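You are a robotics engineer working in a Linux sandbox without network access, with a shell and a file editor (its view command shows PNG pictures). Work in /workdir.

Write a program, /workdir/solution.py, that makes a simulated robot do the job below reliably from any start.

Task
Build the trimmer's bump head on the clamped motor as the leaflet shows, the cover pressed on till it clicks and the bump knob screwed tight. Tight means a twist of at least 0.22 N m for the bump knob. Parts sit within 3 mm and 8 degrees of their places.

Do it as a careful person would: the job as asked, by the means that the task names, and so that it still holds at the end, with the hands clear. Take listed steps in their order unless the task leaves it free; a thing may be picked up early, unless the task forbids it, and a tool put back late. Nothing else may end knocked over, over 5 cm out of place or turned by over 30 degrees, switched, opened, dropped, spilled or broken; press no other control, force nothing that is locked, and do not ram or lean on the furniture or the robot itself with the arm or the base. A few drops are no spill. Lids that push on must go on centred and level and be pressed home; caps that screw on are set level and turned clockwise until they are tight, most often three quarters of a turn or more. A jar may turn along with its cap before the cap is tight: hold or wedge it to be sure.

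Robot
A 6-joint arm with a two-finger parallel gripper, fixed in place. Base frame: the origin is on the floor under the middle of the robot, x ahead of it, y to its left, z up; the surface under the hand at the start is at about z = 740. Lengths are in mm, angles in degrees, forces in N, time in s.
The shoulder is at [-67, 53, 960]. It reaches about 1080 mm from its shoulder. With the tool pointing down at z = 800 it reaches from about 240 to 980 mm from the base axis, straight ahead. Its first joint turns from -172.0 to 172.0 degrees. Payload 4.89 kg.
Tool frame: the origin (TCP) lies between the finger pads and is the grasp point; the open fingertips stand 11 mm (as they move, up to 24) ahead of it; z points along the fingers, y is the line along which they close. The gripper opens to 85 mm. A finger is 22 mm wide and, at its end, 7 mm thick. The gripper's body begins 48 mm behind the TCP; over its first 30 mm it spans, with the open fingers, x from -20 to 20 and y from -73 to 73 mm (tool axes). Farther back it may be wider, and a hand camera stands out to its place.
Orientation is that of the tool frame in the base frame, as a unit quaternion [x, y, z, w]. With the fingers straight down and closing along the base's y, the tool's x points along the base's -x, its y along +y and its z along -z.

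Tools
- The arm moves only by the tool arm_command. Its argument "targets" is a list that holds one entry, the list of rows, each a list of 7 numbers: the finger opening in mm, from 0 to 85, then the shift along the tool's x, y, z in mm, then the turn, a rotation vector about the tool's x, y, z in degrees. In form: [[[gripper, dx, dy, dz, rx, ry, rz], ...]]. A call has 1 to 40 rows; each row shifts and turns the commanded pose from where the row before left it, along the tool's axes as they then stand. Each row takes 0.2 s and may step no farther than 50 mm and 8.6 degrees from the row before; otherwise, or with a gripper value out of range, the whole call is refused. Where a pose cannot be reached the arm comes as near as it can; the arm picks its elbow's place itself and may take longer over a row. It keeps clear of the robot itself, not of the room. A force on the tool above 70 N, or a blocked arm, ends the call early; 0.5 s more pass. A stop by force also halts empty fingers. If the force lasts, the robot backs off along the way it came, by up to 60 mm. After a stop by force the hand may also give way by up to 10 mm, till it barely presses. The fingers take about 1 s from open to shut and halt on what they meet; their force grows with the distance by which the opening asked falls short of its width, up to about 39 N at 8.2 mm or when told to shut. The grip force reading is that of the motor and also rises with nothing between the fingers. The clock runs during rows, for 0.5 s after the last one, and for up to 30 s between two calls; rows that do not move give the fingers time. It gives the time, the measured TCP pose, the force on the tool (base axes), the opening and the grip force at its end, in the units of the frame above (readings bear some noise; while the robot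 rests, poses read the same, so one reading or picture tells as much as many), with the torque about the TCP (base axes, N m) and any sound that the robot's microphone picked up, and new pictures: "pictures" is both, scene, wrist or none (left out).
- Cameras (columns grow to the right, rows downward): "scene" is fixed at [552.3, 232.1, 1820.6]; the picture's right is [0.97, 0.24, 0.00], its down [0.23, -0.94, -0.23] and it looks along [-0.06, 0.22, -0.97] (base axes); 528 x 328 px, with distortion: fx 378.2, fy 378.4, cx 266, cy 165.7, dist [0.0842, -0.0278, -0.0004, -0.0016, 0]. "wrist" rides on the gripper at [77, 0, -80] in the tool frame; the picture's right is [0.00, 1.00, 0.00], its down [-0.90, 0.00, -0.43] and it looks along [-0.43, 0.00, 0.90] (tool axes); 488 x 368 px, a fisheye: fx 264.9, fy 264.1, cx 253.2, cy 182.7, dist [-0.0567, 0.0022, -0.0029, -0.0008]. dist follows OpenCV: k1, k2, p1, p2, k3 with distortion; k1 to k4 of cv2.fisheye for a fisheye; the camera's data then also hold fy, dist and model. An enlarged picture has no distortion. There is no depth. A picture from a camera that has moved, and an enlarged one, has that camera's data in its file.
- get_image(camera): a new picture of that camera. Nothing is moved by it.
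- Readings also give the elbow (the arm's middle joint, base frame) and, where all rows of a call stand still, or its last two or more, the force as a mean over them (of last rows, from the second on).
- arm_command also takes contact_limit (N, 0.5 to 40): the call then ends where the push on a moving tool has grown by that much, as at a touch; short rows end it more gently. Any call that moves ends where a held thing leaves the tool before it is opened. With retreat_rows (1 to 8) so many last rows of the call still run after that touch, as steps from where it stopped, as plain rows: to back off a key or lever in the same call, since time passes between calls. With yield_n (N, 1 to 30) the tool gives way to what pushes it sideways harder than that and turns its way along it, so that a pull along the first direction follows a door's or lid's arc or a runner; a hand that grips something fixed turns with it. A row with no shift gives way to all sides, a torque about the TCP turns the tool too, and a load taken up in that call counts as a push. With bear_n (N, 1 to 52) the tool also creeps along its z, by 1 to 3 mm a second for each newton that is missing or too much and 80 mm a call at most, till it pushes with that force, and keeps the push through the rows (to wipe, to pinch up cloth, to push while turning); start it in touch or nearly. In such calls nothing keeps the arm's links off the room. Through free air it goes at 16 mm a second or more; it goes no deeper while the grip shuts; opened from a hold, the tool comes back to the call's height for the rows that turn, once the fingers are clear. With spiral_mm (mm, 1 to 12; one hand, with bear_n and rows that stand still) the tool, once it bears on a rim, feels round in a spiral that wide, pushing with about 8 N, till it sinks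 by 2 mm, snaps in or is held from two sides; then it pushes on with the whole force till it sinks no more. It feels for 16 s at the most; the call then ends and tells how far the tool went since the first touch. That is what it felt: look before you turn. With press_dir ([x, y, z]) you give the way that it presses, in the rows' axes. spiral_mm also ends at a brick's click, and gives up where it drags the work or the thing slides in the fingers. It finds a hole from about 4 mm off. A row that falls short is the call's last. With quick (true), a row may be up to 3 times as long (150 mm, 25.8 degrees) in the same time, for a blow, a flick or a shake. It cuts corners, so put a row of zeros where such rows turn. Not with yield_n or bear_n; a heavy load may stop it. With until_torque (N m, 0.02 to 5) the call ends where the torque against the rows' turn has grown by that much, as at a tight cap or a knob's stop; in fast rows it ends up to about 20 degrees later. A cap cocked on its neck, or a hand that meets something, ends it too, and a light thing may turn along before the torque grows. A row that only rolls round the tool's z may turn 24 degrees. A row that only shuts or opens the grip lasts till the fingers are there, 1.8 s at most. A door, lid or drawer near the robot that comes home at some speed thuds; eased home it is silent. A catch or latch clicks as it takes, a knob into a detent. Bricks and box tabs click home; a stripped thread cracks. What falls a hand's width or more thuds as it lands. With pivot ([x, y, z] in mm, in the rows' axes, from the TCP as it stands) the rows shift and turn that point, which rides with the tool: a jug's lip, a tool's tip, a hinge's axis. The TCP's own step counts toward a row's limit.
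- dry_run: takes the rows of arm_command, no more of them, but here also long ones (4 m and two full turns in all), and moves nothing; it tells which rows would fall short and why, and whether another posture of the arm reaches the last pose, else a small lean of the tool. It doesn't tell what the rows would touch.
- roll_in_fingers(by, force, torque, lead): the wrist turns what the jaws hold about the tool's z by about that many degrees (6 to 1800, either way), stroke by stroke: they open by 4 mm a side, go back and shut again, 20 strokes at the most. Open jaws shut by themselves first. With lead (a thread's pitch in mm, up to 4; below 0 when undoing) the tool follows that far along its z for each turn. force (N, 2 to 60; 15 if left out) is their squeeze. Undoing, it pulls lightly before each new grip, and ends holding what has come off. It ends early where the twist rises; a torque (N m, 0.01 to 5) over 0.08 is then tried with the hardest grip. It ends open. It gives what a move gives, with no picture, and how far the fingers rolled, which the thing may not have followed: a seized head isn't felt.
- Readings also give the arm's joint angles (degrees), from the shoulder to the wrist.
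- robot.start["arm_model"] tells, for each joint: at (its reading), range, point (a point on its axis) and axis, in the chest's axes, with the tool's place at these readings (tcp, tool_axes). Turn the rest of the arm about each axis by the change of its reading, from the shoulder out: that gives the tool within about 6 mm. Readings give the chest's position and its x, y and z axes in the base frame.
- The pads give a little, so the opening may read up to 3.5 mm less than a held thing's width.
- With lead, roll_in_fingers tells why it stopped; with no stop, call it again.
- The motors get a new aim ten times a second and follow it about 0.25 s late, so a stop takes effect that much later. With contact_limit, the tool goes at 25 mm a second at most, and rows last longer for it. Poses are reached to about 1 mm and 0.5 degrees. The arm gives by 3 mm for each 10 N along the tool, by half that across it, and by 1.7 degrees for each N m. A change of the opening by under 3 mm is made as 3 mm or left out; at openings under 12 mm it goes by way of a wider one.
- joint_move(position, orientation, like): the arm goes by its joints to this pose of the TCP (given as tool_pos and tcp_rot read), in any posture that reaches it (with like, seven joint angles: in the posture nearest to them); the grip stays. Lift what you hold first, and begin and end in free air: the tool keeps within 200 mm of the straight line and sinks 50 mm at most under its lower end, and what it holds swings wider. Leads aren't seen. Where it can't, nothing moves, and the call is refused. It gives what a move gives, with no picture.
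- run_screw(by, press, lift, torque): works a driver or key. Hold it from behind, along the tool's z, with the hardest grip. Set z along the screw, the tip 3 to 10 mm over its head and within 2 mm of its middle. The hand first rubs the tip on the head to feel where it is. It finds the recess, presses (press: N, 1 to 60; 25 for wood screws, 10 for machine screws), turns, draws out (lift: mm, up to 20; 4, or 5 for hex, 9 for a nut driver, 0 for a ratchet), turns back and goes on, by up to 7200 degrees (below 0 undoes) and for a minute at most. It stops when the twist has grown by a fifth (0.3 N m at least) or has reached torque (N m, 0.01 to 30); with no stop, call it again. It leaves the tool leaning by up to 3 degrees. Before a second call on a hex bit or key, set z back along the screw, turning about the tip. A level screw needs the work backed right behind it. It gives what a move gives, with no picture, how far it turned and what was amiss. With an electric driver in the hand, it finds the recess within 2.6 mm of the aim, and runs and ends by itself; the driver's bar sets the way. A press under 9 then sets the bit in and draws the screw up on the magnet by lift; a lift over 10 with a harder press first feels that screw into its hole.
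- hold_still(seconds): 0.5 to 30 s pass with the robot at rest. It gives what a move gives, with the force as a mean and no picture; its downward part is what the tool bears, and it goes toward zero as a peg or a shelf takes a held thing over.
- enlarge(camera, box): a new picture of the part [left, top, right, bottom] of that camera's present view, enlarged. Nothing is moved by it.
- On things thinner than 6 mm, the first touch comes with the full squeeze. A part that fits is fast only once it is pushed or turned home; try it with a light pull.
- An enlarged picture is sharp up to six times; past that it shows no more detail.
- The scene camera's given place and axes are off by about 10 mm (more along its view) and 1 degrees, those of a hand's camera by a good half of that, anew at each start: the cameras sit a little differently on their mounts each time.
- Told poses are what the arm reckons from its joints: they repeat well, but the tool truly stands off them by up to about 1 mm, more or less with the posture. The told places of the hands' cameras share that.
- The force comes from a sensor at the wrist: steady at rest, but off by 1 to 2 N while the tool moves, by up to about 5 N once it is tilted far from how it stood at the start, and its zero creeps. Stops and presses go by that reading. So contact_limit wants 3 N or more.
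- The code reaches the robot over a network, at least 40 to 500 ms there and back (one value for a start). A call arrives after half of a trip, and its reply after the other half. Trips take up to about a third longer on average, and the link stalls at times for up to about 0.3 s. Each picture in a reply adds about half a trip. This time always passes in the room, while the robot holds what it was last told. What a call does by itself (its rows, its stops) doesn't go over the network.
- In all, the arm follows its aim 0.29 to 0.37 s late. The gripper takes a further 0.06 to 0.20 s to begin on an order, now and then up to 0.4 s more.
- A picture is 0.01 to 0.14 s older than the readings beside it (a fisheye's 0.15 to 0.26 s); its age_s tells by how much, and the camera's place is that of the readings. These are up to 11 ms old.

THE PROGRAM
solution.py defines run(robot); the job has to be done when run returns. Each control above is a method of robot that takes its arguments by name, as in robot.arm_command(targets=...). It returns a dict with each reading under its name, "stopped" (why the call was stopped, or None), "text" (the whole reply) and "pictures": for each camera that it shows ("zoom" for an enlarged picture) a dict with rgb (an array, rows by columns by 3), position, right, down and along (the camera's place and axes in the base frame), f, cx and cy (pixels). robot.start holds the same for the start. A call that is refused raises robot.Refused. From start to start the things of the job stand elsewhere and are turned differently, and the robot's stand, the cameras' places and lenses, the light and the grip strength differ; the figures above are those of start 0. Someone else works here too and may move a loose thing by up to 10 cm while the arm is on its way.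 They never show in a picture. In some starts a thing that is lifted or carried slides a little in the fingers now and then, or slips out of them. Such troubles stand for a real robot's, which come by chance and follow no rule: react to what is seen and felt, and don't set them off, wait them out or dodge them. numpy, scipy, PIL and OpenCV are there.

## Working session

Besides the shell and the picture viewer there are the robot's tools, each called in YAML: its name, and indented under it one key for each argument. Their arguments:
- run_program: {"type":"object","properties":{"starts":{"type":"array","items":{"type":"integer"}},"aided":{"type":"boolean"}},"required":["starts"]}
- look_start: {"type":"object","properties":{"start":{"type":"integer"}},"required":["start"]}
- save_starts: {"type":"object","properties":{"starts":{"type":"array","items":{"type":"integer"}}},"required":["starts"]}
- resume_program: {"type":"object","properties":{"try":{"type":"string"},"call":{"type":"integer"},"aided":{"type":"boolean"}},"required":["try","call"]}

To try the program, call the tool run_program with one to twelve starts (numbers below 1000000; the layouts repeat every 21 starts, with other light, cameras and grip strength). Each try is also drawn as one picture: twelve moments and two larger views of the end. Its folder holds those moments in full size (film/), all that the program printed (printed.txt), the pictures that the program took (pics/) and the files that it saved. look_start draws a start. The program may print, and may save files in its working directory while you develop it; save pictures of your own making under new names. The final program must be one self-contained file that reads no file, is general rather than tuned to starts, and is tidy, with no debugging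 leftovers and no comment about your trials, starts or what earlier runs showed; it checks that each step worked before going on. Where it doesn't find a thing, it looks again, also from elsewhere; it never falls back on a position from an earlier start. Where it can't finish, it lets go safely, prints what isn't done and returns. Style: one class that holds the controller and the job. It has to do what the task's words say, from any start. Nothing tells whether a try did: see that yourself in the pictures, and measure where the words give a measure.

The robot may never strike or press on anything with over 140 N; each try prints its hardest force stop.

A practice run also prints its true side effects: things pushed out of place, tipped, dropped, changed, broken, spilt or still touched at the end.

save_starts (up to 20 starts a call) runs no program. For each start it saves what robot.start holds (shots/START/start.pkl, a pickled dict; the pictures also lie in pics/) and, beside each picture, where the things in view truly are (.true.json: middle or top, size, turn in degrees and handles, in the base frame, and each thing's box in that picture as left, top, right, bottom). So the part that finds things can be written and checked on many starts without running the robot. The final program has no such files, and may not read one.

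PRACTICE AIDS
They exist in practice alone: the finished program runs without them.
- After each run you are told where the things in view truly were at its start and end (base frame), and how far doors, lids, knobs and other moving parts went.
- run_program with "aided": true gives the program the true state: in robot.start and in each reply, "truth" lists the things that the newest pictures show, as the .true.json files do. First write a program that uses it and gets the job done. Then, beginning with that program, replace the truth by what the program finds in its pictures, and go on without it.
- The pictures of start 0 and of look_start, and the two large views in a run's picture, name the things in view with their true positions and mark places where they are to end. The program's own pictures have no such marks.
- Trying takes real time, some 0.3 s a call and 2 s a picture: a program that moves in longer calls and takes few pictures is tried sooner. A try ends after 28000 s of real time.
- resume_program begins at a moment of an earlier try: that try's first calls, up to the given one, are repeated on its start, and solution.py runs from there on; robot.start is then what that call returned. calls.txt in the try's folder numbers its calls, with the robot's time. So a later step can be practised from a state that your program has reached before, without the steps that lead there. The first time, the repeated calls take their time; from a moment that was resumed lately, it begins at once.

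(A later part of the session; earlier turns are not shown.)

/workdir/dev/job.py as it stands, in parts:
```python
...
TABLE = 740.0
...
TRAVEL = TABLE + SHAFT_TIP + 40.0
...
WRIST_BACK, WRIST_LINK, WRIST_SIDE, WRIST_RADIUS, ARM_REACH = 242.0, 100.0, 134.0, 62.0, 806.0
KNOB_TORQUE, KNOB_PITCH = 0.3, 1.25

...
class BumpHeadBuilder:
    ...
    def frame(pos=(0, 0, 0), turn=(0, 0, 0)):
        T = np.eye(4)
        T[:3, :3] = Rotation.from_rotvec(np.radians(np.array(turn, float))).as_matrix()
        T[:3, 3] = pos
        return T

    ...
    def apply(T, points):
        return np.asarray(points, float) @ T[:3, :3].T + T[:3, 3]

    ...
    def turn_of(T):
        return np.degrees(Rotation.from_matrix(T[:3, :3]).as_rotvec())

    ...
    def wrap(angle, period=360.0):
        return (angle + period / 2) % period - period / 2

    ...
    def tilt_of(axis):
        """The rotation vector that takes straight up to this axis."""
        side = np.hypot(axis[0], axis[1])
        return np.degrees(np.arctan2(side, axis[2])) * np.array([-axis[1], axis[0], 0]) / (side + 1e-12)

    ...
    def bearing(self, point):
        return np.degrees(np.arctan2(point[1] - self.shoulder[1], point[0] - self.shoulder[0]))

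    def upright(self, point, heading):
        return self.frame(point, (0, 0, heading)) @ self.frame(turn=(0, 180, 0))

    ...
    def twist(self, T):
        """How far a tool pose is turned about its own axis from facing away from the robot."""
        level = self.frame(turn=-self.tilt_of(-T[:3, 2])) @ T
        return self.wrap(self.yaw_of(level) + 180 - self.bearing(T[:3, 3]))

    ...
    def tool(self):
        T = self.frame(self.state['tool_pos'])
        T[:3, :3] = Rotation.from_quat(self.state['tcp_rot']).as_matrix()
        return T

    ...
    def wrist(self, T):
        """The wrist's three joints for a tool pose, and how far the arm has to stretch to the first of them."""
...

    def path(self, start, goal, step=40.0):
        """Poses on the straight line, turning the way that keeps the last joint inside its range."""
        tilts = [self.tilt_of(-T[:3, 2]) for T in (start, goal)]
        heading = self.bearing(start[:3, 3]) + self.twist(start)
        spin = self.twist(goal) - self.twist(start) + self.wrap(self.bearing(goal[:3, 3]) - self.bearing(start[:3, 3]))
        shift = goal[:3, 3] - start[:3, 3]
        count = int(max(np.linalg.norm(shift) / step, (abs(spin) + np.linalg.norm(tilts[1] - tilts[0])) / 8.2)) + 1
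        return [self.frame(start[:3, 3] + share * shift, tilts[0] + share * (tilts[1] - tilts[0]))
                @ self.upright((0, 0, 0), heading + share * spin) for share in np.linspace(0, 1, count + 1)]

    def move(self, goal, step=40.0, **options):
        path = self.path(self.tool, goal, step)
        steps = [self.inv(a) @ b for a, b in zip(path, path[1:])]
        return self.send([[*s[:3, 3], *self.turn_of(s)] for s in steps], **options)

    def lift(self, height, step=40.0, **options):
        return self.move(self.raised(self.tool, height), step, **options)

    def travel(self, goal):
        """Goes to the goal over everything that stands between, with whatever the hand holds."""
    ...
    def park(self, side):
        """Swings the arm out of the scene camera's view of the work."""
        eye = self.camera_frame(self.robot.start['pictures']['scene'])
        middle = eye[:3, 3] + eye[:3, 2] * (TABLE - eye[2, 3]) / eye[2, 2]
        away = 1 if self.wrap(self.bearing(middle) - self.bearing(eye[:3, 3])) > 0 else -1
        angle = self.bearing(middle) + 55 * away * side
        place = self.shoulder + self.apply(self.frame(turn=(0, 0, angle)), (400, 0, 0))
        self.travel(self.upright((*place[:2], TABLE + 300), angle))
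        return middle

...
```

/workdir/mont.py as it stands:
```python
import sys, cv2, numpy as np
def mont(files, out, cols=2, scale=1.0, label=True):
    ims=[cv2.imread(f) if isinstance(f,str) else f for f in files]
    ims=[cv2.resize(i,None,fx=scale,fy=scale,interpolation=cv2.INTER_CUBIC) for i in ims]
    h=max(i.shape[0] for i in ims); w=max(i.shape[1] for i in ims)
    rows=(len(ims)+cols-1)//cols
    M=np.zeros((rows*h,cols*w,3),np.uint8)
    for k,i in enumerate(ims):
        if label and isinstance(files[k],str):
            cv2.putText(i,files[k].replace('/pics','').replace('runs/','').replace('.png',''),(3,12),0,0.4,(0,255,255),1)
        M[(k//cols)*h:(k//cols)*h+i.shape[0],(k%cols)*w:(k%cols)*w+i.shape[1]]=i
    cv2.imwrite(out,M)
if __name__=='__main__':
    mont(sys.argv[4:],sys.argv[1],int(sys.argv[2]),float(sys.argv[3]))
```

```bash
            self.jaws(grip['wide'])
        self.lift(60, 10.0)
        return False

    def let_go(self, rise=50):
        """Takes the load off, opens the fingers a little and draws them up."""
        push = self.state['contact_force'][2]
        if push > 3:
            self.lift(0.3 * (push - 2), 1.0)
        self.jaws(self.held['width'] + (5 if self.held['kind'] == 'eyelet' else 9))
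        self.held = None
        self.lift(rise, 10.0)

    def poses_for(self, place, period):
        """Tool poses that put the held part at this place, the handiest first."""
        hand = self.hand_points(self.held['width'] + 9)
        poses = [place @ self.frame(turn=(0, 0, turn)) @ self.inv(self.held['in_hand']) for turn in np.arange(0, 360, period or 10)]
        return sorted(poses, key=lambda T: 1000 * (not self.reachable(self.raised(T, 70))) + abs(self.twist(T))
                      + 10 * max(0, -self.clearance(self.raised(T, 45), hand)))

    def set_down(self):
        """Stands the held part on a free place near the motor."""
        kind = self.held['kind']
        places = self.apply(self.motor, [(x, y, 0) for x in range(-300, 301, 20) for y in range(-160, 61, 20)])
        room = np.minimum(self.room(places), PARTS[kind]['radius'] + 70)
        far = np.linalg.norm((places - self.shoulder)[:, :2], axis=1)
        way = np.linalg.norm(places - self.tool[:3, 3], axis=1)
        place = self.frame(places[np.argmax(room - np.maximum(0, far - 800) - 0.02 * way)], (0, 0, 0))
        goal = self.poses_for(place, 0)[0]
        self.travel(self.raised(goal, 15))
        if self.holding():
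            self.lift(-22, 1.5, contact_limit=5)
            self.loose.append(dict(kind=kind, pose=self.frame(place[:3, 3], (0, 0, self.yaw_of(self.tool @ self.held['in_hand'])))))
        self.let_go()

    def take(self, kind):
        """Tries once to get a part of this kind into a grip in which it can be fitted."""
        if not any(part['kind'] == kind for part in self.loose):
            self.survey()
        part = next((part for part in self.loose if part['kind'] == kind), None)
        if part is None:
            return False
        if self.pick(part) and self.held['proper']:
            return True
        if self.held and self.holding():
            self.set_down()
        self.held = None
        return False

    # ---------------------------------------------------------------- fitting a part

    def height_over(self, seat):
        return (self.tool @ self.held['in_hand'])[2, 3] - seat[2, 3]

    def hover(self, seat):
        """Holds the part level and exactly over its seat; false if it was lost on the way."""
        kind = self.held['kind']
        over = self.raised(seat, self.motor[2, 3] + (92 if kind == 'eyelet' else SHAFT_TIP + 6) - seat[2, 3])
        goal = self.poses_for(seat, self.shapes[kind]['period'])[0]
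        over = self.raised(goal @ self.held['in_hand'], over[2, 3] - seat[2, 3])
        self.travel(self.raised(over @ self.inv(self.held['in_hand']), 8))
        if not (self.holding() and self.measure_held()):
            return False
        self.settle(over @ self.inv(self.held['in_hand']))
        return self.holding()

    def lower(self, seat, slack):
        """Lowers the held part by touch, feeling round where it catches; true once it is down to slack."""
        for attempt in range(4):
            self.lift(-self.height_over(seat) - 4, 2.0, contact_limit=7)
            if not self.holding():
                return False
            if self.height_over(seat) < slack:
                return True
            if attempt < 3:
                self.send([[0] * 6] * 2, bear_n=9, spiral_mm=4, press_dir=[float(v) for v in -self.tool[2, :3]])
        return False

    def press_cover(self):
        for _ in range(16):
            self.lift(-1.5, 0.5)
            if self.state.get('heard'):
                return True
            if self.state['contact_force'][2] > 48:
                break
        return False

    def screw_knob(self, seat):
        pivot = [float(v) for v in self.held['in_hand'][:2, 3]] + [0.0]
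        self.send([[0] * 6] * 3, bear_n=5)
        self.send([[0, 0, 0, 0, 0, 8]] * 16, bear_n=5, until_torque=KNOB_TORQUE, pivot=pivot)
        self.let_go(rise=0.1)
        for _ in range(8):
            self.jaws(60)
            self.settle(self.upright((*seat[:2, 3], self.tool[2, 3] - 0.8), self.bearing(seat[:3, 3])))
            self.state = self.robot.roll_in_fingers(by=720, force=20, torque=KNOB_TORQUE, lead=KNOB_PITCH)
            self.opening = self.state['finger_gap']
            if self.state['stopped'] and self.knob_is_tight(seat):
                self.lift(50, 10.0)
                return True
        return False

    def knob_is_tight(self, seat):
        """Turns the knob slowly with the hardest grip and reads the twist that it bears."""
        self.settle(self.upright((*seat[:2, 3], seat[2, 3] + PARTS['knob']['tips'] + self.reach(46)), self.bearing(seat[:3, 3])))
        self.rest()
        zero = self.state['torque'][2]
        self.jaws(0)
        for _ in range(12):
            self.send([[0, 0, 0, 0, 0, 0.5]] * 6, until_torque=0.1)
            self.rest()
            twist = self.state['torque'][2] - zero
            if twist > KNOB_TORQUE:
                break
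        self.jaws(60)
        return twist > KNOB_TORQUE

    def inspect(self, kind, seat):
        """The part's measured pose if it is seen at its seat, else None."""
        point, others = self.middle(kind, seat), [thing for thing in self.things() if self.apart(thing[1], self.motor) < 60]
        self.travel(self.look_pose(self.apply(self.motor, (0, 0, 85)), 0, 185))
        self.jaws(70)
        view = self.close_up(point, PARTS[kind]['radius'] + 10)
        pose, quality = self.fit([view], kind, seat, (1, 1, 1.5, 1, 1, 2 if self.shapes[kind]['period'] else 0), others=others)
        return pose if quality > 0.3 and np.linalg.norm((pose - seat)[:3, 3]) < 3 else None

    def install(self, kind, seat):
        for _ in range(8):
            if not self.take(kind):
                continue
            done = False
            for _ in range(3):
                if not self.hover(seat):
                    break
                if self.lower(seat, dict(cover=5, knob=10).get(kind, 3)):
                    done = self.press_cover() if kind == 'cover' else self.screw_knob(seat) if kind == 'knob' else True
                    if done or not self.held:
                        break
                self.lift(self.motor[2, 3] + SHAFT_TIP + 8 - seat[2, 3] - self.height_over(seat), 5.0)
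            if self.held and self.holding() and not done:
                self.set_down()
                continue
            if self.held:
                self.let_go()
            pose = self.inspect(kind, seat)
            if pose is not None:
                self.built.append(dict(kind=kind, pose=pose))
                return
        raise RuntimeError(f'the {kind} could not be fitted')

    def seat_of(self, kind, place):
        if kind in ('eyelet', 'cover'):
            housing = self.built[0]['pose']
            return self.frame((*housing[:2, 3], self.motor[2, 3]), (0, 0, self.yaw_of(housing))) @ self.frame(place)
        return self.motor @ self.frame(place)

    def build(self):
        try:
            self.prepare()
            for kind, place in STEPS:
                self.install(kind, self.seat_of(kind, place))
        except (RuntimeError, self.robot.Refused) as trouble:
            print(f'Stopped: {trouble}. Not done:', ', '.join(kind for kind, _ in STEPS[len(self.built):]))
            if self.held and self.holding():
                self.set_down()
        self.lift(max(20.0, TRAVEL + 30 - self.tool[2, 3]), 20.0)


def run(robot):
    BumpHeadBuilder(robot).build()
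E
cat > dev/dbg2.py <<'E'

import pickle, os, time, traceback, functools
NAMES = dict(housing='spool housing', eyelet='line eyelet', spring='coil spring', collar='thrust collar', spool='wound spool', cover='housing cover', knob='bump knob')
class Spy:
    def __init__(s, robot): s.r = robot; s.n = 0; s.truth = {}; s.start = robot.start; s.Refused = robot.Refused; s.owner = None
    def __getattr__(s, name):
        f = getattr(s.r, name)
        def g(**k):
            s.n += 1
            out = f(**k)
            if out.get('truth') is not None: s.last_truth = out['truth']
            if 'tool_pos' in out and (out['stopped'] or out.get('heard') or name == 'roll_in_fingers' or 'spiral_mm' in k or 'short' in out['text']):
                extra = [l for l in out['text'].split('\n') if not l.startswith(('time', 'tool', 'tcp', 'contact', 'torque', 'finger', 'joint', 'elbow', 'chest', 'truth'))]
                print('      #%d %s' % (s.n, name), extra, out['tool_pos'], 'F', out['contact_force'], 'T', out['torque'], 'gap', out['finger_gap'])
            return out
        return g
def fmt(T):
    return '[%.2f %.2f %.2f | %.1f %.1f %.1f]' % (*T[:3, 3], *BumpHeadBuilder.turn_of(T))
class Dev(BumpHeadBuilder):
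    k = 0; tag = ''; depth = 0
    def log(self, *a):
        s = self.state
        print('%6.1f #%d' % (s['time_s'], self.robot.n), '  ' * self.depth, *a, '| z %.1f' % s['tool_pos'][2], 'F', s['contact_force'], 'gap', s['finger_gap'], flush=True)
    def make_view(self, picture, camera):
        v = super().make_view(picture, camera)
        self.k += 1; v['id'] = self.k
        d = dict(v, image=None, rgb=np.asarray(picture['rgb']), mounts=dict(self.mounts), tag=self.tag, motor=self.motor, leaflet=self.leaflet, loose=self.loose, built=self.built, held=self.held, truth=getattr(self.robot, 'last_truth', None), call=self.robot.n)
        pickle.dump(d, open('view_%03d.pkl' % self.k, 'wb'))
        return v
    def draw(self, view, kind, pose, others=(), text=''):
        if view['image'].shape[1] > 600: return
        im = (255 * (view['image'][..., ::-1] / 255) ** 0.75).astype(np.uint8).copy()
        e = self.seen_edges(view, kind, pose, others)
        for p in self.project(view, self.apply(pose, e[:, :3])):
            cv2.circle(im, tuple(int(v * 16) for v in p), 12, (0, 255, 0), -1, cv2.LINE_AA, 4)
        cv2.putText(im, text, (4, 480), 0, 0.5, (255, 255, 0))
        cv2.imwrite('fit_%03d_%s_%s.jpg' % (view['id'], kind, self.tag), im)
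    def fit(self, views, kind, pose, spread, spans=(8, 5, 3, 2), others=(), **k):
        P, q = super().fit(views, kind, pose, spread, spans, others, **k)
        if self.tag not in ('sight', 'take_stock', 'spot'):
            self.draw(views[-1], kind, P, others, 'q %.2f' % q)
            ax = k.get('axes'); ax = pose if ax is None else ax
            self.log('fit', kind, 'v%d' % views[-1]['id'], 'q %.2f' % q, 'moved', fmt(self.inv(ax) @ P @ self.inv(pose) @ ax), *(['mount', fmt(self.mounts[views[0]['camera']]), 'at', fmt(P)] if 'mount_spread' in k else []))
        return P, q
    def spot(self, view, kind, *a, **k):
        tag, self.tag = self.tag, 'spot'
        f = super().spot(view, kind, *a, **k)
        self.tag = tag
        if f: self.draw(view, kind, f[0][1], (), 'm %.2f' % f[0][0])
        self.log('spot', kind, 'v%d' % view['id'], ['%.2f (%.1f %.1f %.0f)' % (m, *P[:2, 3], self.yaw_of(P)) for m, P in f[:4]])
        return f
    def plan_grip(self, part):
        g = super().plan_grip(part)
        self.log('grip', part['kind'], 'twist %.0f lean %d room %.1f proper %s' % (self.twist(part['pose'] @ g['pose']), g['lean'], g['room'], g['proper']))
        return g
    def lower(self, seat, slack):
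        r = super().lower(seat, slack)
        self.log('lowered', r, fmt(self.inv(seat) @ self.tool @ self.held['in_hand']))
        return r
    def rest(self):
        r = super().rest(); self.log('rest T', self.state['torque'], 'twist %.1f' % self.twist(self.tool)); return r
    def find_leaflet(self, view):
        super().find_leaflet(view); self.log('leaflet', None if self.leaflet is None else fmt(self.inv(self.motor) @ self.leaflet))
def traced(name):
    def g(self, *a, **k):
        tag, self.tag = self.tag, name
        self.depth += 1
        try:
            r = getattr(super(Traced, self), name)(*a, **k)
        finally:
            self.depth -= 1; self.tag = tag
        if name not in ('sight', 'measure_held', 'hover') or not r:
            self.log(name, *[x for x in a if isinstance(x, str)], '->', r if r is None or isinstance(r, (bool, np.bool_)) else 'ok')
        return r
    return g
class Traced(Dev): pass
for _n in ('find_motor', 'calibrate', 'take_stock', 'survey', 'sight', 'measure_held', 'pick', 'set_down', 'hover', 'press_cover', 'screw_knob', 'knob_is_tight', 'inspect', 'install'):
    setattr(Traced, _n, traced(_n))
E
cat > dev/r1.py <<'E'

class Aided(Traced):
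    def take_stock(self, view):
        T = self.robot.get_image(camera='scene')['truth']
        self.loose = [dict(kind=k, pose=self.frame((t['centre'][0] + 3, t['centre'][1] - 3, TABLE), (0, 0, t['yaw'] + 4))) for t in T for k in NAMES if NAMES[k] == t['name'] and t['foot_top_z'][0] < 745]
        self.log('stock', [(t['name'], t['centre'], t['yaw'], t['tilt']) for t in T])
def run(robot):
    try:
        Aided(Spy(robot)).build()
    except Exception:
        print(traceback.format_exc())
E
cat dev/job.py dev/dbg2.py dev/r1.py > solution.py
cat > dev/t4.py <<'E'
import sys,pickle,json,time; sys.path.insert(0,'dev')
from job import *
class R: pass
Ms=pickle.load(open('dev/motors.pkl','rb'))
N=dict(housing='spool housing', eyelet='line eyelet', spring='coil spring', collar='thrust collar', spool='wound spool', cover='housing cover', knob='bump knob')
for i in range(20):
    r=R(); r.start=pickle.load(open(f'shots/{i}/start.pkl','rb')); b=BumpHeadBuilder(r)
    sc=r.start['pictures']['scene']; K=np.array([[sc['f'],0,sc['cx']],[0,sc['fy'],sc['cy']],[0,0,1]])
    v=b.make_view(dict(sc,rgb=cv2.undistort(sc['rgb'],K,sc['dist'])),'scene')
    M=Ms[i] if i!=15 else b.frame((652,501,740),(0,0,-44))
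    b.motor,q=b.fit([v],'motor',M,(3,3,0,0,0,4),spans=(3,2))
    t=time.time()
    yaws = b.yaw_of(b.motor) + np.arange(-45, 46, 1.5)
    f=b.search(v, 'leaflet', b.apply(b.motor, (0, 250, 0)), 250, 2,yaws=yaws)
    print(i,[(round(s,2),*np.round((b.inv(b.motor)@P)[:2,3]).tolist(),round(b.yaw_of(b.inv(b.motor)@P))) for s,P in f],round(time.time()-t,1))
    b.leaflet=f[0][1]
    T=json.load(open(f'shots/{i}/pics/000_scene.true.json'))['things']
    # align on the knob
    k=[t for t in T if t['name']==N['knob']][0]['centre']; P=b.search(v,'knob',k,40)[0][1]
    c=[t for t in T if t['name']==N['cover']][0]['centre']; Q=b.search(v,'cover',c,40)[0][1]
    d=(np.array(k)-P[:3,3]+np.array(c)-Q[:3,3])/2; d[2]=0
    b.motor=b.frame(d)@b.motor; b.leaflet=b.frame(d)@b.leaflet
    b.loose=[dict(kind=k,pose=b.frame((*t['centre'][:2],740),(0,0,t['yaw']))) for t in T for k in N if N[k]==t['name']]
    o=[]
    for kind,place in STEPS:
        p=next(p for p in b.loose if p['kind']==kind)
        g=b.plan_grip(p); o.append('%s %d/%d/%.0f%s'%(kind[:3],b.twist(p['pose']@g['pose']),g['lean'],min(g['room'],99),'' if g['proper'] else '!'))
        b.loose=[q for q in b.loose if q is not p]; b.built.append(dict(kind=kind,pose=b.motor@b.frame(place)))
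    print('    ',*o,round(time.time()-t,1))
E
python3 dev/t4.py
```

```text
0 [(0.87, -106.0, 217.0, 0), (0.57, -101.0, 307.0, 0)] 2.8
     hou 15/0/95 eye 21/0/14 eye -23/-7/33 spr 3/0/17 col 3/0/32 spo 1/0/95 cov -2/0/98 kno 4/0/19 3.0
1 [(0.86, 11.0, 267.0, 11), (0.55, 6.0, 370.0, 9)] 2.8
     hou 23/0/51 eye -62/-34/5 eye -18/0/17 spr 0/0/57 col -1/0/30 spo 2/0/77 cov 0/0/99 kno -1/-7/84! 3.0
2 [(0.92, 28.0, 268.0, -4), (0.6, -26.0, 574.0, 29)] 2.7
     hou -33/0/47 eye 10/0/24 eye 139/14/21 spr 20/0/21 col -7/0/11 spo 0/0/81 cov 3/0/99 kno -4/0/85 2.9
3 [(0.87, -156.0, 238.0, -9), (0.54, -147.0, 334.0, -9)] 2.8
     hou 0/0/54 eye -19/0/64 eye -20/7/7 spr 2/-14/46 col 4/-7/99 spo 1/0/97 cov -3/0/99 kno 0/0/15 3.0
4 [(0.91, -44.0, 248.0, -1), (0.55, -34.0, 347.0, -1)] 2.8
     hou -10/0/54 eye 61/0/41 eye -14/0/14 spr 2/0/49 col -64/0/16 spo 0/0/80 cov 3/0/80 kno 1/-7/66! 3.0
5 [(0.95, 88.0, 186.0, -9), (0.62, 105.0, 284.0, -9)] 2.9
     hou 33/0/75 eye -100/0/25 eye 49/0/11 spr -13/0/13 col 4/0/43 spo 0/0/56 cov 0/0/99 kno 4/0/25 3.1
6 [(0.93, 73.0, 218.0, -2), (0.62, 57.0, 309.0, 0)] 2.8
     hou 0/0/67 eye 81/0/15 eye 38/0/38 spr 0/0/34 col -80/0/12 spo -3/0/59 cov 0/0/99 kno 2/0/16 3.1
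7 [(0.89, 36.0, 240.0, 9), (0.54, -5.0, 584.0, 11)] 2.9
     hou -4/0/74 eye -13/0/19 eye -76/0/15 spr 3/0/74 col 0/0/24 spo -2/-14/43 cov 0/-7/80 kno 0/0/76 3.1
8 [(0.92, 20.0, 269.0, 0), (0.57, 45.0, 369.0, 0)] 2.9
     hou -35/0/44 eye -50/-26/4 eye 66/-20/11 spr 11/0/17 col 2/0/69 spo -62/-14/11 cov 4/0/99 kno 0/0/73 3.1
9 [(0.91, 22.0, 264.0, 3), (0.52, 19.0, 368.0, 4)] 2.9
     hou 1/0/54 eye 34/-14/44 eye -52/0/7 spr -3/0/22 col -3/0/83 spo 0/-7/32 cov 0/0/99 kno 1/0/99 3.1
10 [(0.89, -63.0, 265.0, -12), (0.59, 21.0, 572.0, -22)] 2.9
     hou 1/0/79 eye -26/0/36 eye -66/0/19 spr -12/0/15 col 81/0/13 spo 0/0/53 cov 0/0/94 kno -3/0/99 3.2
11 [(0.92, 99.0, 215.0, 15), (0.58, 74.0, 519.0, 19)] 2.9
     hou -14/0/19 eye -11/-7/-1! eye 11/0/48 spr -4/0/39 col 1/0/16 spo 4/0/58 cov 4/0/99 kno 1/0/28 3.1
12 [(0.95, 30.0, 226.0, -4), (0.59, 54.0, 329.0, -4)] 2.9
     hou -24/0/99 eye 49/0/11 eye 72/0/25 spr 59/0/7 col 0/0/20 spo 2/0/99 cov -3/0/48 kno 0/0/88 3.2
13 [(0.92, -76.0, 232.0, -9), (0.59, -33.0, 527.0, -3)] 3.1
     hou 21/0/74 eye 75/0/5 eye 68/0/33 spr -1/0/21 col -3/0/36 spo -4/0/97 cov 0/0/99 kno 1/0/74 3.3
14 [(0.87, -79.0, 191.0, -9), (0.61, -83.0, 290.0, -9)] 2.9
     hou -37/0/85 eye -14/0/9 eye 85/0/45 spr 0/0/38 col -3/-20/54 spo -3/0/88 cov 4/0/68 kno -4/0/99 3.1
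15 [(0.94, -34.0, 235.0, -3), (0.56, -20.0, 330.0, -4)] 3.0
     hou 30/0/83 eye -7/-7/6! eye -17/0/55 spr 2/0/25 col -4/0/47 spo -3/0/56 cov 2/0/99 kno 0/0/99 3.2
16 [(0.95, -60.0, 242.0, -18), (0.62, 58.0, 527.0, -16)] 3.0
     hou -36/0/99 eye 67/0/43 eye -59/0/8 spr 0/0/66 col -4/-7/22 spo 0/-7/18 cov 0/0/99 kno -4/0/72 3.2
17 [(0.89, 115.0, 214.0, 7), (0.58, 241.0, 223.0, 4)] 2.8
     hou -33/0/90 eye -65/0/27 eye -87/0/19 spr -7/0/21 col -3/0/49 spo 2/0/67 cov -3/0/99 kno 4/0/99 3.0
18 [(0.86, 96.0, 204.0, 5), (0.55, 102.0, 296.0, 6)] 2.9
     hou 18/0/80 eye -34/0/7 eye 27/0/4 spr 3/0/46 col -3/0/44 spo 3/0/58 cov -2/0/99 kno -67/0/21 3.1
19 [(0.94, 110.0, 220.0, 6), (0.61, 110.0, 310.0, 6)] 3.0
     hou 13/0/87 eye -3/-7/5 eye -75/0/36 spr -4/0/85 col 4/0/35 spo 4/-7/67 cov 4/-7/81 kno 36/0/19 3.2
```

run_program:
  starts: [22]
  aided: true

```text
start 22: the program ran to its end; ended at 7 s after 5 calls; force stops 0; side effects: none; picture: runs/009_start22/film.png
truly, at the start (base frame, mm): spool housing middle [466.0, 641.0, 758.0], turned -51.0 degrees; line eyelet middle [722.0, 692.0, 748.0], turned 74.0 degrees; line eyelet middle [664.0, 392.0, 748.0], turned -75.0 degrees; coil spring middle [493.0, 472.0, 751.0], turned 148.0 degrees; thrust collar middle [619.0, 409.0, 744.0], turned 145.0 degrees; wound spool middle [884.0, 299.0, 763.0], turned -168.0 degrees; housing cover middle [310.0, 710.0, 749.0], turned 60.0 degrees; bump knob middle [848.0, 455.0, 753.0], turned -41.0 degrees
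truly, at the end (base frame, mm): spool housing middle [466.0, 641.0, 758.0], turned -51.0 degrees; line eyelet middle [722.0, 692.0, 748.0], turned 74.0 degrees; line eyelet middle [664.0, 392.0, 748.0], turned -75.0 degrees; coil spring middle [493.0, 472.0, 751.0], turned 148.0 degrees; thrust collar middle [619.0, 409.0, 744.0], turned 145.0 degrees; wound spool middle [884.0, 299.0, 763.0], turned -168.0 degrees; housing cover middle [310.0, 710.0, 749.0], turned 60.0 degrees; bump knob middle [848.0, 455.0, 753.0], turned -41.0 degrees
      #1 arm_command ["out of reach, approached as far as the arm can: row 6 (row 6: the arm would meet the robot's body; short by 14.0 mm and 0.0 degrees)"] [189.1, 365.9, 1046.7] F [0.1, 0.0, 0.2] T [-0.01, 0.02, 0.0] gap 85.2
      #2 arm_command ["out of reach, approached as far as the arm can: row 1 (row 1: the arm would meet the robot's body; short by 24.0 mm and 0.0 degrees)"] [189.1, 366.1, 1046.7] F [-0.1, 0.2, 0.0] T [-0.05, -0.01, 0.0] gap 85.2
      #3 arm_command ["out of reach, approached as far as the arm can: row 1 (row 1: the arm would meet the robot's body; short by 24.0 mm and 0.0 degrees)"] [189.1, 366.1, 1046.7] F [-0.1, 0.2, 0.1] T [-0.04, 0.0, 0.0] gap 85.2
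      #4 arm_command ["out of reach, approached as far as the arm can: row 1 (row 1: the arm would meet the robot's body; short by 24.0 mm and 0.0 degrees)"] [189.1, 366.1, 1046.7] F [0.1, 0.1, 0.1] T [-0.03, 0.02, 0.0] gap 85.2
Stopped: the arm did not get where it was sent. Not done: housing, eyelet, eyelet, spring, collar, spool, cover, knob
      #5 arm_command ["out of reach, approached as far as the arm can: row 1 (row 1: the arm would meet the robot's body; short by 9.0 mm and 0.0 degrees)"] [188.9, 366.2, 1047.8] F [-0.1, 0.2, -0.3] T [-0.03, -0.02, 0.0] gap 85.2
```

```bash
cd /workdir && cat > dev/r2.py <<'E'

def run(robot):
    b = BumpHeadBuilder(robot)
    def dry(poses):
        P = [b.tool] + poses
        rows = [[85.0, *map(float, s[:3, 3]), *map(float, b.turn_of(s))] for s in (b.inv(a) @ c for a, c in zip(P, P[1:]))]
        try:
            r = robot.dry_run(targets=[rows])
        except robot.Refused as e:
            return 'refused %s' % e
        return r['text'].replace('\n', ' / ')[:420]
    def at(r, a, z, tw=0, lean=0):
        p = b.shoulder + b.apply(b.frame(turn=(0, 0, a)), (r, 0, 0))
        return b.upright((*p[:2], z), a + tw) @ b.frame(turn=(0, lean, 0))
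    for z in (1040, 900, 770):
        for a in (-40, 0, 40, 75, 110):
            print(z, a, dry([at(560, a / 2, 1040)] + [at(r, a, z) for r in (560, 500, 460, 420, 380, 340)]))
    for tw in (-135, -90, 90, 135):
        print('tw', tw, dry([at(560, 40, 1040, tw / 2)] + [at(r, 40, 900, tw) for r in (560, 500, 460, 420, 380, 340)]))
    for tw, lean in ((0, 0), (0, -14), (0, -26), (-60, -34), (139, 14)):
        P = [at(r, 40, 897, tw, lean) for r in range(880, 1040, 20)]
        print('far', tw, lean, [round(b.wrist(T)[1]) for T in P], dry([at(700, 40, 1000, tw / 2, lean / 2)] + P))
E
cat dev/job.py dev/r2.py > solution.py
```

```text
(no output)
```

run_program:
  starts: [22]
  aided: true

```text
start 22: the program ran to its end; ended at 6 s after 24 calls; force stops 0; side effects: none; picture: runs/010_start22/film.png
truly, at the start (base frame, mm): spool housing middle [466.0, 641.0, 758.0], turned -51.0 degrees; line eyelet middle [722.0, 692.0, 748.0], turned 74.0 degrees; line eyelet middle [664.0, 392.0, 748.0], turned -75.0 degrees; coil spring middle [493.0, 472.0, 751.0], turned 148.0 degrees; thrust collar middle [619.0, 409.0, 744.0], turned 145.0 degrees; wound spool middle [884.0, 299.0, 763.0], turned -168.0 degrees; housing cover middle [310.0, 710.0, 749.0], turned 60.0 degrees; bump knob middle [848.0, 455.0, 753.0], turned -41.0 degrees
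truly, at the end (base frame, mm): spool housing middle [466.0, 641.0, 758.0], turned -51.0 degrees; line eyelet middle [722.0, 692.0, 748.0], turned 74.0 degrees; line eyelet middle [664.0, 392.0, 748.0], turned -75.0 degrees; coil spring middle [493.0, 472.0, 751.0], turned 148.0 degrees; thrust collar middle [619.0, 409.0, 744.0], turned 145.0 degrees; wound spool middle [884.0, 299.0, 763.0], turned -168.0 degrees; housing cover middle [310.0, 710.0, 749.0], turned 60.0 degrees; bump knob middle [848.0, 455.0, 753.0], turned -41.0 degrees
y; short by 10.0 mm and 0.0 degrees; no clear posture reaches the last pose from here; it does with the tool turned by [-14.0, 4.0, 0.0] degrees about the base axes)
1040 110 would fall short: row 5, 6, 7 (row 5: the arm would meet the robot's body; short by 15.0 mm and 0.0 degrees; no clear posture reaches the last pose from here; it does with the tool turned by [-28.0, -10.0, 0.0] degrees about the base axes)
900 -40 would fall short: row 1, 2, 3, 4, 5, 6, 7 (row 1: the arm would meet the robot's body; short by 662.0 mm and 14.0 degrees; another posture of the arm reaches the last pose)
900 0 every row is in reach
900 40 every row is in reach
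900 75 every row is in reach
900 110 would fall short: row 7 (row 7: the arm would meet the robot's body; short by 24.0 mm and 0.0 degrees; no clear posture reaches the last pose from here; it does with the tool turned by [-6.0, -14.0, 0.0] degrees about the base axes)
770 -40 would fall short: row 1, 2, 3, 4, 5, 6, 7 (row 1: the arm would meet the robot's body; short by 662.0 mm and 14.0 degrees; another posture of the arm reaches the last pose)
770 0 every row is in reach
770 40 every row is in reach
770 75 every row is in reach
770 110 every row is in reach
tw -135 every row is in reach
tw -90 every row is in reach
tw 90 every row is in reach
tw 135 every row is in reach
far 0 0 [790, 810, 830, 849, 869, 889, 909, 929] would fall short: row 4, 5, 6, 7, 8, 9 (row 4: joint 3 at its end (1 is at the shoulder); short by 11.0 mm and 0.0 degrees; no clear posture reaches the last pose from here)
far 0 -14 [728, 748, 768, 788, 808, 828, 848, 868] would fall short: row 7, 8, 9 (row 7: joint 3 at its end (1 is at the shoulder); short by 10.0 mm and 0.0 degrees; no clear posture reaches the last pose from here)
far 0 -26 [681, 701, 721, 741, 761, 781, 801, 821] would fall short: row 9 (row 9: joint 3 at its end (1 is at the shoulder); short by 4.0 mm and 0.0 degrees; no clear posture reaches the last pose from here; it does with the tool turned by [19.0, -23.0, 0.0] degrees about the base axes)
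far -60 -34 [723, 743, 763, 782, 802, 822, 842, 862] would fall short: row 7, 8, 9 (row 7: joint 3 at its end (1 is at the shoulder); short by 5.0 mm and 0.0 degrees; no clear posture reaches the last pose from here)
far 139 14 [744, 763, 783, 803, 823, 843, 863, 882] would fall short: row 6, 7, 8, 9 (row 6: joint 3 at its end (1 is at the shoulder); short by 5.0 mm and 0.0 degrees; no clear posture reaches the last pose from here)
```

```bash
cd /workdir && head -6 runs/010_start22/printed.txt
```

```text
1040 -40 would fall short: row 1, 2, 3, 4, 5, 6, 7 (row 1: the arm would meet the robot's body; short by 662.0 mm and 14.0 degrees; another posture of the arm reaches the last pose)
1040 0 every row is in reach
1040 40 every row is in reach
1040 75 would fall short: row 6, 7 (row 6: the arm would meet the robot's body; short by 10.0 mm and 0.0 degrees; no clear posture reaches the last pose from here; it does with the tool turned by [-14.0, 4.0, 0.0] degrees about the base axes)
1040 110 would fall short: row 5, 6, 7 (row 5: the arm would meet the robot's body; short by 15.0 mm and 0.0 degrees; no clear posture reaches the last pose from here; it does with the tool turned by [-28.0, -10.0, 0.0] degrees about the base axes)
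900 -40 would fall short: row 1, 2, 3, 4, 5, 6, 7 (row 1: the arm would meet the robot's body; short by 662.0 mm and 14.0 degrees; another posture of the arm reaches the last pose)
```

```bash
cd /workdir && python3 - <<'E'
s=open('dev/job.py').read()
old=s[s.index("    def path(self"):s.index("    def move(self")]
new='''    def path(self, start, goal, step=40.0):
        """Poses on the direct way, kept off the robot's body and turning so that the last joint stays in its range."""
        ends = np.array([start[:3, 3], goal[:3, 3]]) - self.shoulder
        nearest = min(ELBOW_ROOM, *np.hypot(ends[:, 0], ends[:, 1]))

        def points(count):
            line = np.linspace(*ends, count + 1)
            line[:, :2] *= np.maximum(1, nearest / np.hypot(line[:, :1], line[:, 1:2]))
            return self.shoulder + line

        tilts = [self.tilt_of(-T[:3, 2]) for T in (start, goal)]
        heading = self.bearing(start[:3, 3]) + self.twist(start)
        spin = self.twist(goal) - self.twist(start) + self.wrap(self.bearing(goal[:3, 3]) - self.bearing(start[:3, 3]))
        length = 40 * np.linalg.norm(np.diff(points(40), axis=0), axis=1).max()
        count = int(max(length / step, (abs(spin) + np.linalg.norm(tilts[1] - tilts[0])) / 8.2)) + 1
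        return [self.frame(point, tilts[0] + share * (tilts[1] - tilts[0])) @ self.upright((0, 0, 0), heading + share * spin)
                for point, share in zip(points(count), np.linspace(0, 1, count + 1))]

'''
s=s.replace(old,new)
s=s.replace("KNOB_TORQUE, KNOB_PITCH","ELBOW_ROOM = 510.0\nKNOB_TORQUE, KNOB_PITCH",1)
s=s.replace("""(400, 0, 0))
        self.travel(self.upright((*place[:2], TABLE + 300), angle))
""","""(ELBOW_ROOM, 0, 0))
        self.lift(max(1.0, TRAVEL - self.tool[2, 3]))
        self.move(self.upright((*place[:2], TABLE + 300), angle))
""").replace("55 * away","50 * away")
open('dev/job.py','w').write(s)
E
cat dev/job.py dev/dbg2.py dev/r1.py > solution.py
```

```text
(no output)
```

run_program:
  starts: [22]
  aided: true

```text
start 22: the program ran to its end; ended at 256 s after 222 calls; force stops 0; side effects: none; picture: runs/011_start22/film.png
truly, at the start (base frame, mm): spool housing middle [466.0, 641.0, 758.0], turned -51.0 degrees; line eyelet middle [722.0, 692.0, 748.0], turned 74.0 degrees; line eyelet middle [664.0, 392.0, 748.0], turned -75.0 degrees; coil spring middle [493.0, 472.0, 751.0], turned 148.0 degrees; thrust collar middle [619.0, 409.0, 744.0], turned 145.0 degrees; wound spool middle [884.0, 299.0, 763.0], turned -168.0 degrees; housing cover middle [310.0, 710.0, 749.0], turned 60.0 degrees; bump knob middle [848.0, 455.0, 753.0], turned -41.0 degrees
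truly, at the end (base frame, mm): spool housing middle [615.0, 550.0, 816.0], turned -26.0 degrees; line eyelet middle [722.0, 692.0, 748.0], turned 74.0 degrees; line eyelet middle [664.0, 392.0, 748.0], turned -75.0 degrees; coil spring middle [493.0, 472.0, 751.0], turned 148.0 degrees; thrust collar middle [619.0, 409.0, 744.0], turned 145.0 degrees; wound spool middle [884.0, 299.0, 763.0], turned -168.0 degrees; housing cover middle [310.0, 710.0, 749.0], turned 60.0 degrees; bump knob middle [848.0, 455.0, 753.0], turned -41.0 degrees
wound spool', [884.0, 299.0, 763.0], -168.0, 0), ('housing cover', [310.0, 710.0, 749.0], 60.0, 0), ('bump knob', [848.0, 455.0, 753.0], -41.0, 0)] | z 1040.8 F [0.6, 0.3, 0.0] gap 70.8
 187.9 #145    survey -> None | z 1040.8 F [0.6, 0.3, 0.0] gap 70.8
 202.8 #164      stock [('spool housing', [615.0, 550.0, 816.0], -26.0, 8), ('line eyelet', [722.0, 692.0, 748.0], 74.0, 0), ('line eyelet', [664.0, 392.0, 748.0], -75.0, 0), ('coil spring', [493.0, 472.0, 751.0], 148.0, 0), ('thrust collar', [619.0, 409.0, 744.0], 145.0, 0), ('wound spool', [884.0, 299.0, 763.0], -168.0, 0), ('housing cover', [310.0, 710.0, 749.0], 60.0, 0), ('bump knob', [848.0, 455.0, 753.0], -41.0, 0)] | z 1044.2 F [0.7, -0.4, 0.2] gap 70.8
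 202.8 #164    survey -> None | z 1044.2 F [0.7, -0.4, 0.2] gap 70.8
 217.7 #183      stock [('spool housing', [615.0, 550.0, 816.0], -26.0, 8), ('line eyelet', [722.0, 692.0, 748.0], 74.0, 0), ('line eyelet', [664.0, 392.0, 748.0], -75.0, 0), ('coil spring', [493.0, 472.0, 751.0], 148.0, 0), ('thrust collar', [619.0, 409.0, 744.0], 145.0, 0), ('wound spool', [884.0, 299.0, 763.0], -168.0, 0), ('housing cover', [310.0, 710.0, 749.0], 60.0, 0), ('bump knob', [848.0, 455.0, 753.0], -41.0, 0)] | z 1041.5 F [0.5, 0.2, 0.0] gap 70.8
 217.7 #183    survey -> None | z 1041.5 F [0.5, 0.2, 0.0] gap 70.8
 232.7 #202      stock [('spool housing', [615.0, 550.0, 816.0], -26.0, 8), ('line eyelet', [722.0, 692.0, 748.0], 74.0, 0), ('line eyelet', [664.0, 392.0, 748.0], -75.0, 0), ('coil spring', [493.0, 472.0, 751.0], 148.0, 0), ('thrust collar', [619.0, 409.0, 744.0], 145.0, 0), ('wound spool', [884.0, 299.0, 763.0], -168.0, 0), ('housing cover', [310.0, 710.0, 749.0], 60.0, 0), ('bump knob', [848.0, 455.0, 753.0], -41.0, 0)] | z 1042.4 F [0.8, 0.1, 0.0] gap 70.8
 232.7 #202    survey -> None | z 1042.4 F [0.8, 0.1, 0.0] gap 70.8
 247.5 #221      stock [('spool housing', [615.0, 550.0, 816.0], -26.0, 8), ('line eyelet', [722.0, 692.0, 748.0], 74.0, 0), ('line eyelet', [664.0, 392.0, 748.0], -75.0, 0), ('coil spring', [493.0, 472.0, 751.0], 148.0, 0), ('thrust collar', [619.0, 409.0, 744.0], 145.0, 0), ('wound spool', [884.0, 299.0, 763.0], -168.0, 0), ('housing cover', [310.0, 710.0, 749.0], 60.0, 0), ('bump knob', [848.0, 455.0, 753.0], -41.0, 0)] | z 1041.0 F [0.7, 0.6, 0.0] gap 70.8
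 247.5 #221    survey -> None | z 1041.0 F [0.7, 0.6, 0.0] gap 70.8
Stopped: the housing could not be fitted. Not done: housing, eyelet, eyelet, spring, collar, spool, cover, knob
```

```bash
cd /workdir; cut -c1-250 runs/011_start22/printed.txt | head -60; python3 mont.py v/a.png 5 0.8 runs/011_start22/fit_*.jpg
```

```text
   7.3 #18    fit motor v1 q 0.95 moved [-0.27 1.25 0.00 | 0.0 0.0 -2.3] | z 1040.6 F [0.3, -0.2, -0.1] gap 85.2
   7.3 #18  find_motor -> ok | z 1040.6 F [0.3, -0.2, -0.1] gap 85.2
   7.3 #18  leaflet [10.74 260.47 0.00 | 0.0 0.0 9.0] | z 1040.6 F [0.3, -0.2, -0.1] gap 85.2
  24.4 #21    fit motor v2 q 0.93 moved [-0.84 1.10 -0.01 | 0.0 0.0 -0.7] mount [-0.34 2.26 -3.90 | 0.0 0.1 0.0] at [621.59 548.85 739.99 | 0.0 0.0 -45.0] | z 931.8 F [-0.1, 0.0, -0.6] gap 85.2
  27.7 #23    fit motor v3 q 0.94 moved [-3.29 -2.49 -0.00 | 0.0 0.0 0.0] mount [2.66 -0.13 -5.69 | -0.0 0.2 -0.0] at [617.50 549.41 740.00 | 0.0 0.0 -44.9] | z 913.4 F [0.1, -0.5, 0.2] gap 85.2
  30.4 #26    fit motor v5 q 0.93 moved [1.23 1.23 -0.12 | 0.0 0.0 0.9] mount [-0.57 0.08 -5.46 | -0.1 0.6 -0.8] at [619.24 549.41 739.88 | 0.0 0.0 -44.1] | z 913.6 F [0.2, -0.3, 0.3] gap 85.2
  33.4 #29    fit motor v7 q 0.91 moved [0.10 -0.21 -0.13 | 0.0 0.0 0.0] mount [-0.49 -0.14 -5.87 | -0.1 0.6 -0.8] at [619.16 549.19 739.87 | 0.0 0.0 -44.1] | z 908.8 F [0.1, -0.5, -0.2] gap 85.2
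  36.5 #32    fit motor v9 q 0.91 moved [0.02 -0.08 0.13 | 0.0 0.0 -0.5] mount [0.33 -0.17 -6.49 | -0.1 0.4 -0.3] at [619.12 549.11 740.13 | 0.0 0.0 -44.6] | z 910.8 F [0.1, 0.6, 0.0] gap 85.2
  42.7 #36    fit motor v11 q 0.91 moved [0.00 0.02 -0.42 | 0.0 0.0 -0.2] mount [0.67 -0.33 -5.50 | -0.1 0.3 -0.1] at [619.13 549.12 739.58 | 0.0 0.0 -44.8] | z 891.7 F [-0.7, -0.1, -0.5] gap 85.2
  47.8 #40    fit motor v13 q 0.91 moved [-0.01 -0.05 -0.37 | 0.0 0.0 -0.0] mount [0.73 -0.30 -5.57 | -0.1 0.3 -0.1] at [619.09 549.09 739.63 | 0.0 0.0 -44.9] | z 913.3 F [0.0, -0.5, 0.1] gap 85.2
  51.2 #43    fit motor v15 q 0.90 moved [0.04 -0.07 -0.48 | 0.0 0.0 0.0] mount [0.84 -0.33 -5.44 | -0.1 0.3 -0.1] at [619.07 549.01 739.52 | 0.0 0.0 -44.8] | z 908.4 F [0.3, -0.6, -0.1] gap 85.2
  54.3 #46    fit motor v17 q 0.89 moved [0.04 0.00 -0.66 | 0.0 0.0 -0.0] mount [0.91 -0.41 -5.14 | -0.0 0.3 -0.1] at [619.10 548.99 739.34 | 0.0 0.0 -44.8] | z 942.0 F [0.2, 0.9, -0.5] gap 85.2
  60.1 #50    fit motor v19 q 0.87 moved [0.02 0.01 -0.74 | 0.0 0.0 -0.0] mount [0.98 -0.49 -5.01 | -0.1 0.3 -0.1] at [619.12 548.98 739.26 | 0.0 0.0 -44.9] | z 875.8 F [1.3, -0.2, 0.4] gap 85.2
  60.1 #51    fit motor v20 q 0.88 moved [0.01 -0.01 -0.76 | 0.0 0.0 0.0] mount [0.95 -0.51 -4.95 | -0.1 0.3 -0.1] at [619.12 548.97 739.24 | 0.0 0.0 -44.8] | z 875.8 F [1.3, -0.2, 0.4] gap 85.2
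  60.1 #51  calibrate -> None | z 875.8 F [1.3, -0.2, 0.4] gap 85.2
  60.1 #51  fit motor v1 q 0.96 moved [-0.00 0.00 0.00 | 0.0 0.0 0.0] mount [7.87 -8.32 3.73 | 0.3 0.4 0.5] at [619.12 548.97 739.24 | 0.0 0.0 -44.8] | z 875.8 F [1.3, -0.2, 0.4] gap 85.2
  60.1 #51  leaflet [12.41 262.34 0.76 | 0.0 0.0 9.0] | z 875.8 F [1.3, -0.2, 0.4] gap 85.2
  60.1 #52  stock [('spool housing', [466.0, 641.0, 758.0], -51.0, 0), ('line eyelet', [722.0, 692.0, 748.0], 74.0, 0), ('line eyelet', [664.0, 392.0, 748.0], -75.0, 0), ('coil spring', [493.0, 472.0, 751.0], 148.0, 0), ('thrust collar', [619.0, 409.
  60.1 #52      grip housing twist 28 lean 0 room 50.5 proper True | z 875.8 F [1.3, -0.2, 0.4] gap 85.2
  71.2 #57        spot housing v21 ['1.64 (466.3 641.8 129)', '0.45 (471.5 623.2 119)', '0.41 (485.9 638.4 120)'] | z 834.1 F [0.6, 0.0, 0.0] gap 19.9
  71.2 #57      grip housing twist 24 lean 0 room 50.5 proper True | z 834.1 F [0.6, 0.0, 0.0] gap 19.9
  72.7 #59        spot housing v22 ['1.47 (466.2 642.0 121)', '-0.78 (459.2 634.6 102)', '-0.78 (459.2 634.6 102)'] | z 810.1 F [0.5, -0.4, -0.1] gap 19.9
  82.2 #66        fit housing v23 q 0.82 moved [-0.26 -0.58 0.86 | -0.1 -0.3 -0.8] | z 812.3 F [0.5, 0.4, -1.4] gap 5.3
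  82.2 #66    pick -> True | z 812.3 F [0.5, 0.4, -1.4] gap 5.3
  86.1 #69        fit housing v24 q 0.75 moved [-0.08 0.07 0.32 | 0.0 -0.2 0.5] | z 918.4 F [0.5, 0.3, -0.8] gap 4.3
      #77 arm_command ["stopped in row 37: the force on the tool changed by as much as was asked; the commanded pose now lies on the row's line, as far along as the tool got"] [574.3, 548.0, 845.4] F [0.8, -0.2, 0.8] T [0.04, 0.06, 0.02] gap 4.3
      #78 arm_command ['mean force: [-1.58, 0.46, 7.16]', 'the tool went since the first touch: [-2.3, -6.1, -5.1]'] [571.5, 541.6, 839.9] F [-3.3, -0.2, 7.8] T [0.06, -0.05, 0.05] gap 4.3
      #79 arm_command ["stopped in row 4: the force on the tool changed by as much as was asked; the commanded pose now lies on the row's line, as far along as the tool got"] [571.5, 541.9, 840.4] F [1.4, 0.5, 1.9] T [0.04, -0.12, 0.02] gap 4.3
      #80 arm_command ['mean force: [-0.83, 0.0, 6.87]', 'the tool went since the first touch: [-4.2, 5.3, -2.5]'] [567.7, 547.0, 838.4] F [-10.4, -10.3, 11.5] T [-0.42, -0.11, -0.52] gap 4.3
      #81 arm_command ["stopped in row 4: the force on the tool changed by as much as was asked; the commanded pose now lies on the row's line, as far along as the tool got"] [567.0, 548.0, 836.6] F [-0.4, -1.9, 7.2] T [-0.08, -0.32, -0.12] gap 4.3
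 140.8 #81    lowered True [-2.95 0.12 2.90 | 3.1 -4.6 4.2] | z 836.6 F [-0.4, -1.9, 7.2] gap 4.3
 152.6 #88      fit housing v25 q 0.24 moved [-0.92 0.94 0.23 | 1.0 1.1 1.0] | z 912.3 F [0.2, -0.1, 0.0] gap 70.8
 152.6 #88    inspect housing -> None | z 912.3 F [0.2, -0.1, 0.0] gap 70.8
 158.3 #107      stock [('spool housing', [615.0, 550.0, 816.0], -26.0, 8), ('line eyelet', [722.0, 692.0, 748.0], 74.0, 0), ('line eyelet', [664.0, 392.0, 748.0], -75.0, 0), ('coil spring', [493.0, 472.0, 751.0], 148.0, 0), ('thrust collar', [619.0,
 158.3 #107    survey -> None | z 1038.9 F [0.6, 0.0, -0.1] gap 70.8
 173.1 #126      stock [('spool housing', [615.0, 550.0, 816.0], -26.0, 8), ('line eyelet', [722.0, 692.0, 748.0], 74.0, 0), ('line eyelet', [664.0, 392.0, 748.0], -75.0, 0), ('coil spring', [493.0, 472.0, 751.0], 148.0, 0), ('thrust collar', [619.0,
 173.1 #126    survey -> None | z 1038.6 F [1.0, 0.0, 0.2] gap 70.8
 187.9 #145      stock [('spool housing', [615.0, 550.0, 816.0], -26.0, 8), ('line eyelet', [722.0, 692.0, 748.0], 74.0, 0), ('line eyelet', [664.0, 392.0, 748.0], -75.0, 0), ('coil spring', [493.0, 472.0, 751.0], 148.0, 0), ('thrust collar', [619.0,
 187.9 #145    survey -> None | z 1040.8 F [0.6, 0.3, 0.0] gap 70.8
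 202.8 #164      stock [('spool housing', [615.0, 550.0, 816.0], -26.0, 8), ('line eyelet', [722.0, 692.0, 748.0], 74.0, 0), ('line eyelet', [664.0, 392.0, 748.0], -75.0, 0), ('coil spring', [493.0, 472.0, 751.0], 148.0, 0), ('thrust collar', [619.0,
 202.8 #164    survey -> None | z 1044.2 F [0.7, -0.4, 0.2] gap 70.8
 217.7 #183      stock [('spool housing', [615.0, 550.0, 816.0], -26.0, 8), ('line eyelet', [722.0, 692.0, 748.0], 74.0, 0), ('line eyelet', [664.0, 392.0, 748.0], -75.0, 0), ('coil spring', [493.0, 472.0, 751.0], 148.0, 0), ('thrust collar', [619.0,
 217.7 #183    survey -> None | z 1041.5 F [0.5, 0.2, 0.0] gap 70.8
 232.7 #202      stock [('spool housing', [615.0, 550.0, 816.0], -26.0, 8), ('line eyelet', [722.0, 692.0, 748.0], 74.0, 0), ('line eyelet', [664.0, 392.0, 748.0], -75.0, 0), ('coil spring', [493.0, 472.0, 751.0], 148.0, 0), ('thrust collar', [619.0,
 232.7 #202    survey -> None | z 1042.4 F [0.8, 0.1, 0.0] gap 70.8
 247.5 #221      stock [('spool housing', [615.0, 550.0, 816.0], -26.0, 8), ('line eyelet', [722.0, 692.0, 748.0], 74.0, 0), ('line eyelet', [664.0, 392.0, 748.0], -75.0, 0), ('coil spring', [493.0, 472.0, 751.0], 148.0, 0), ('thrust collar', [619.0,
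 247.5 #221    survey -> None | z 1041.0 F [0.7, 0.6, 0.0] gap 70.8
Stopped: the housing could not be fitted. Not done: housing, eyelet, eyelet, spring, collar, spool, cover, knob
```

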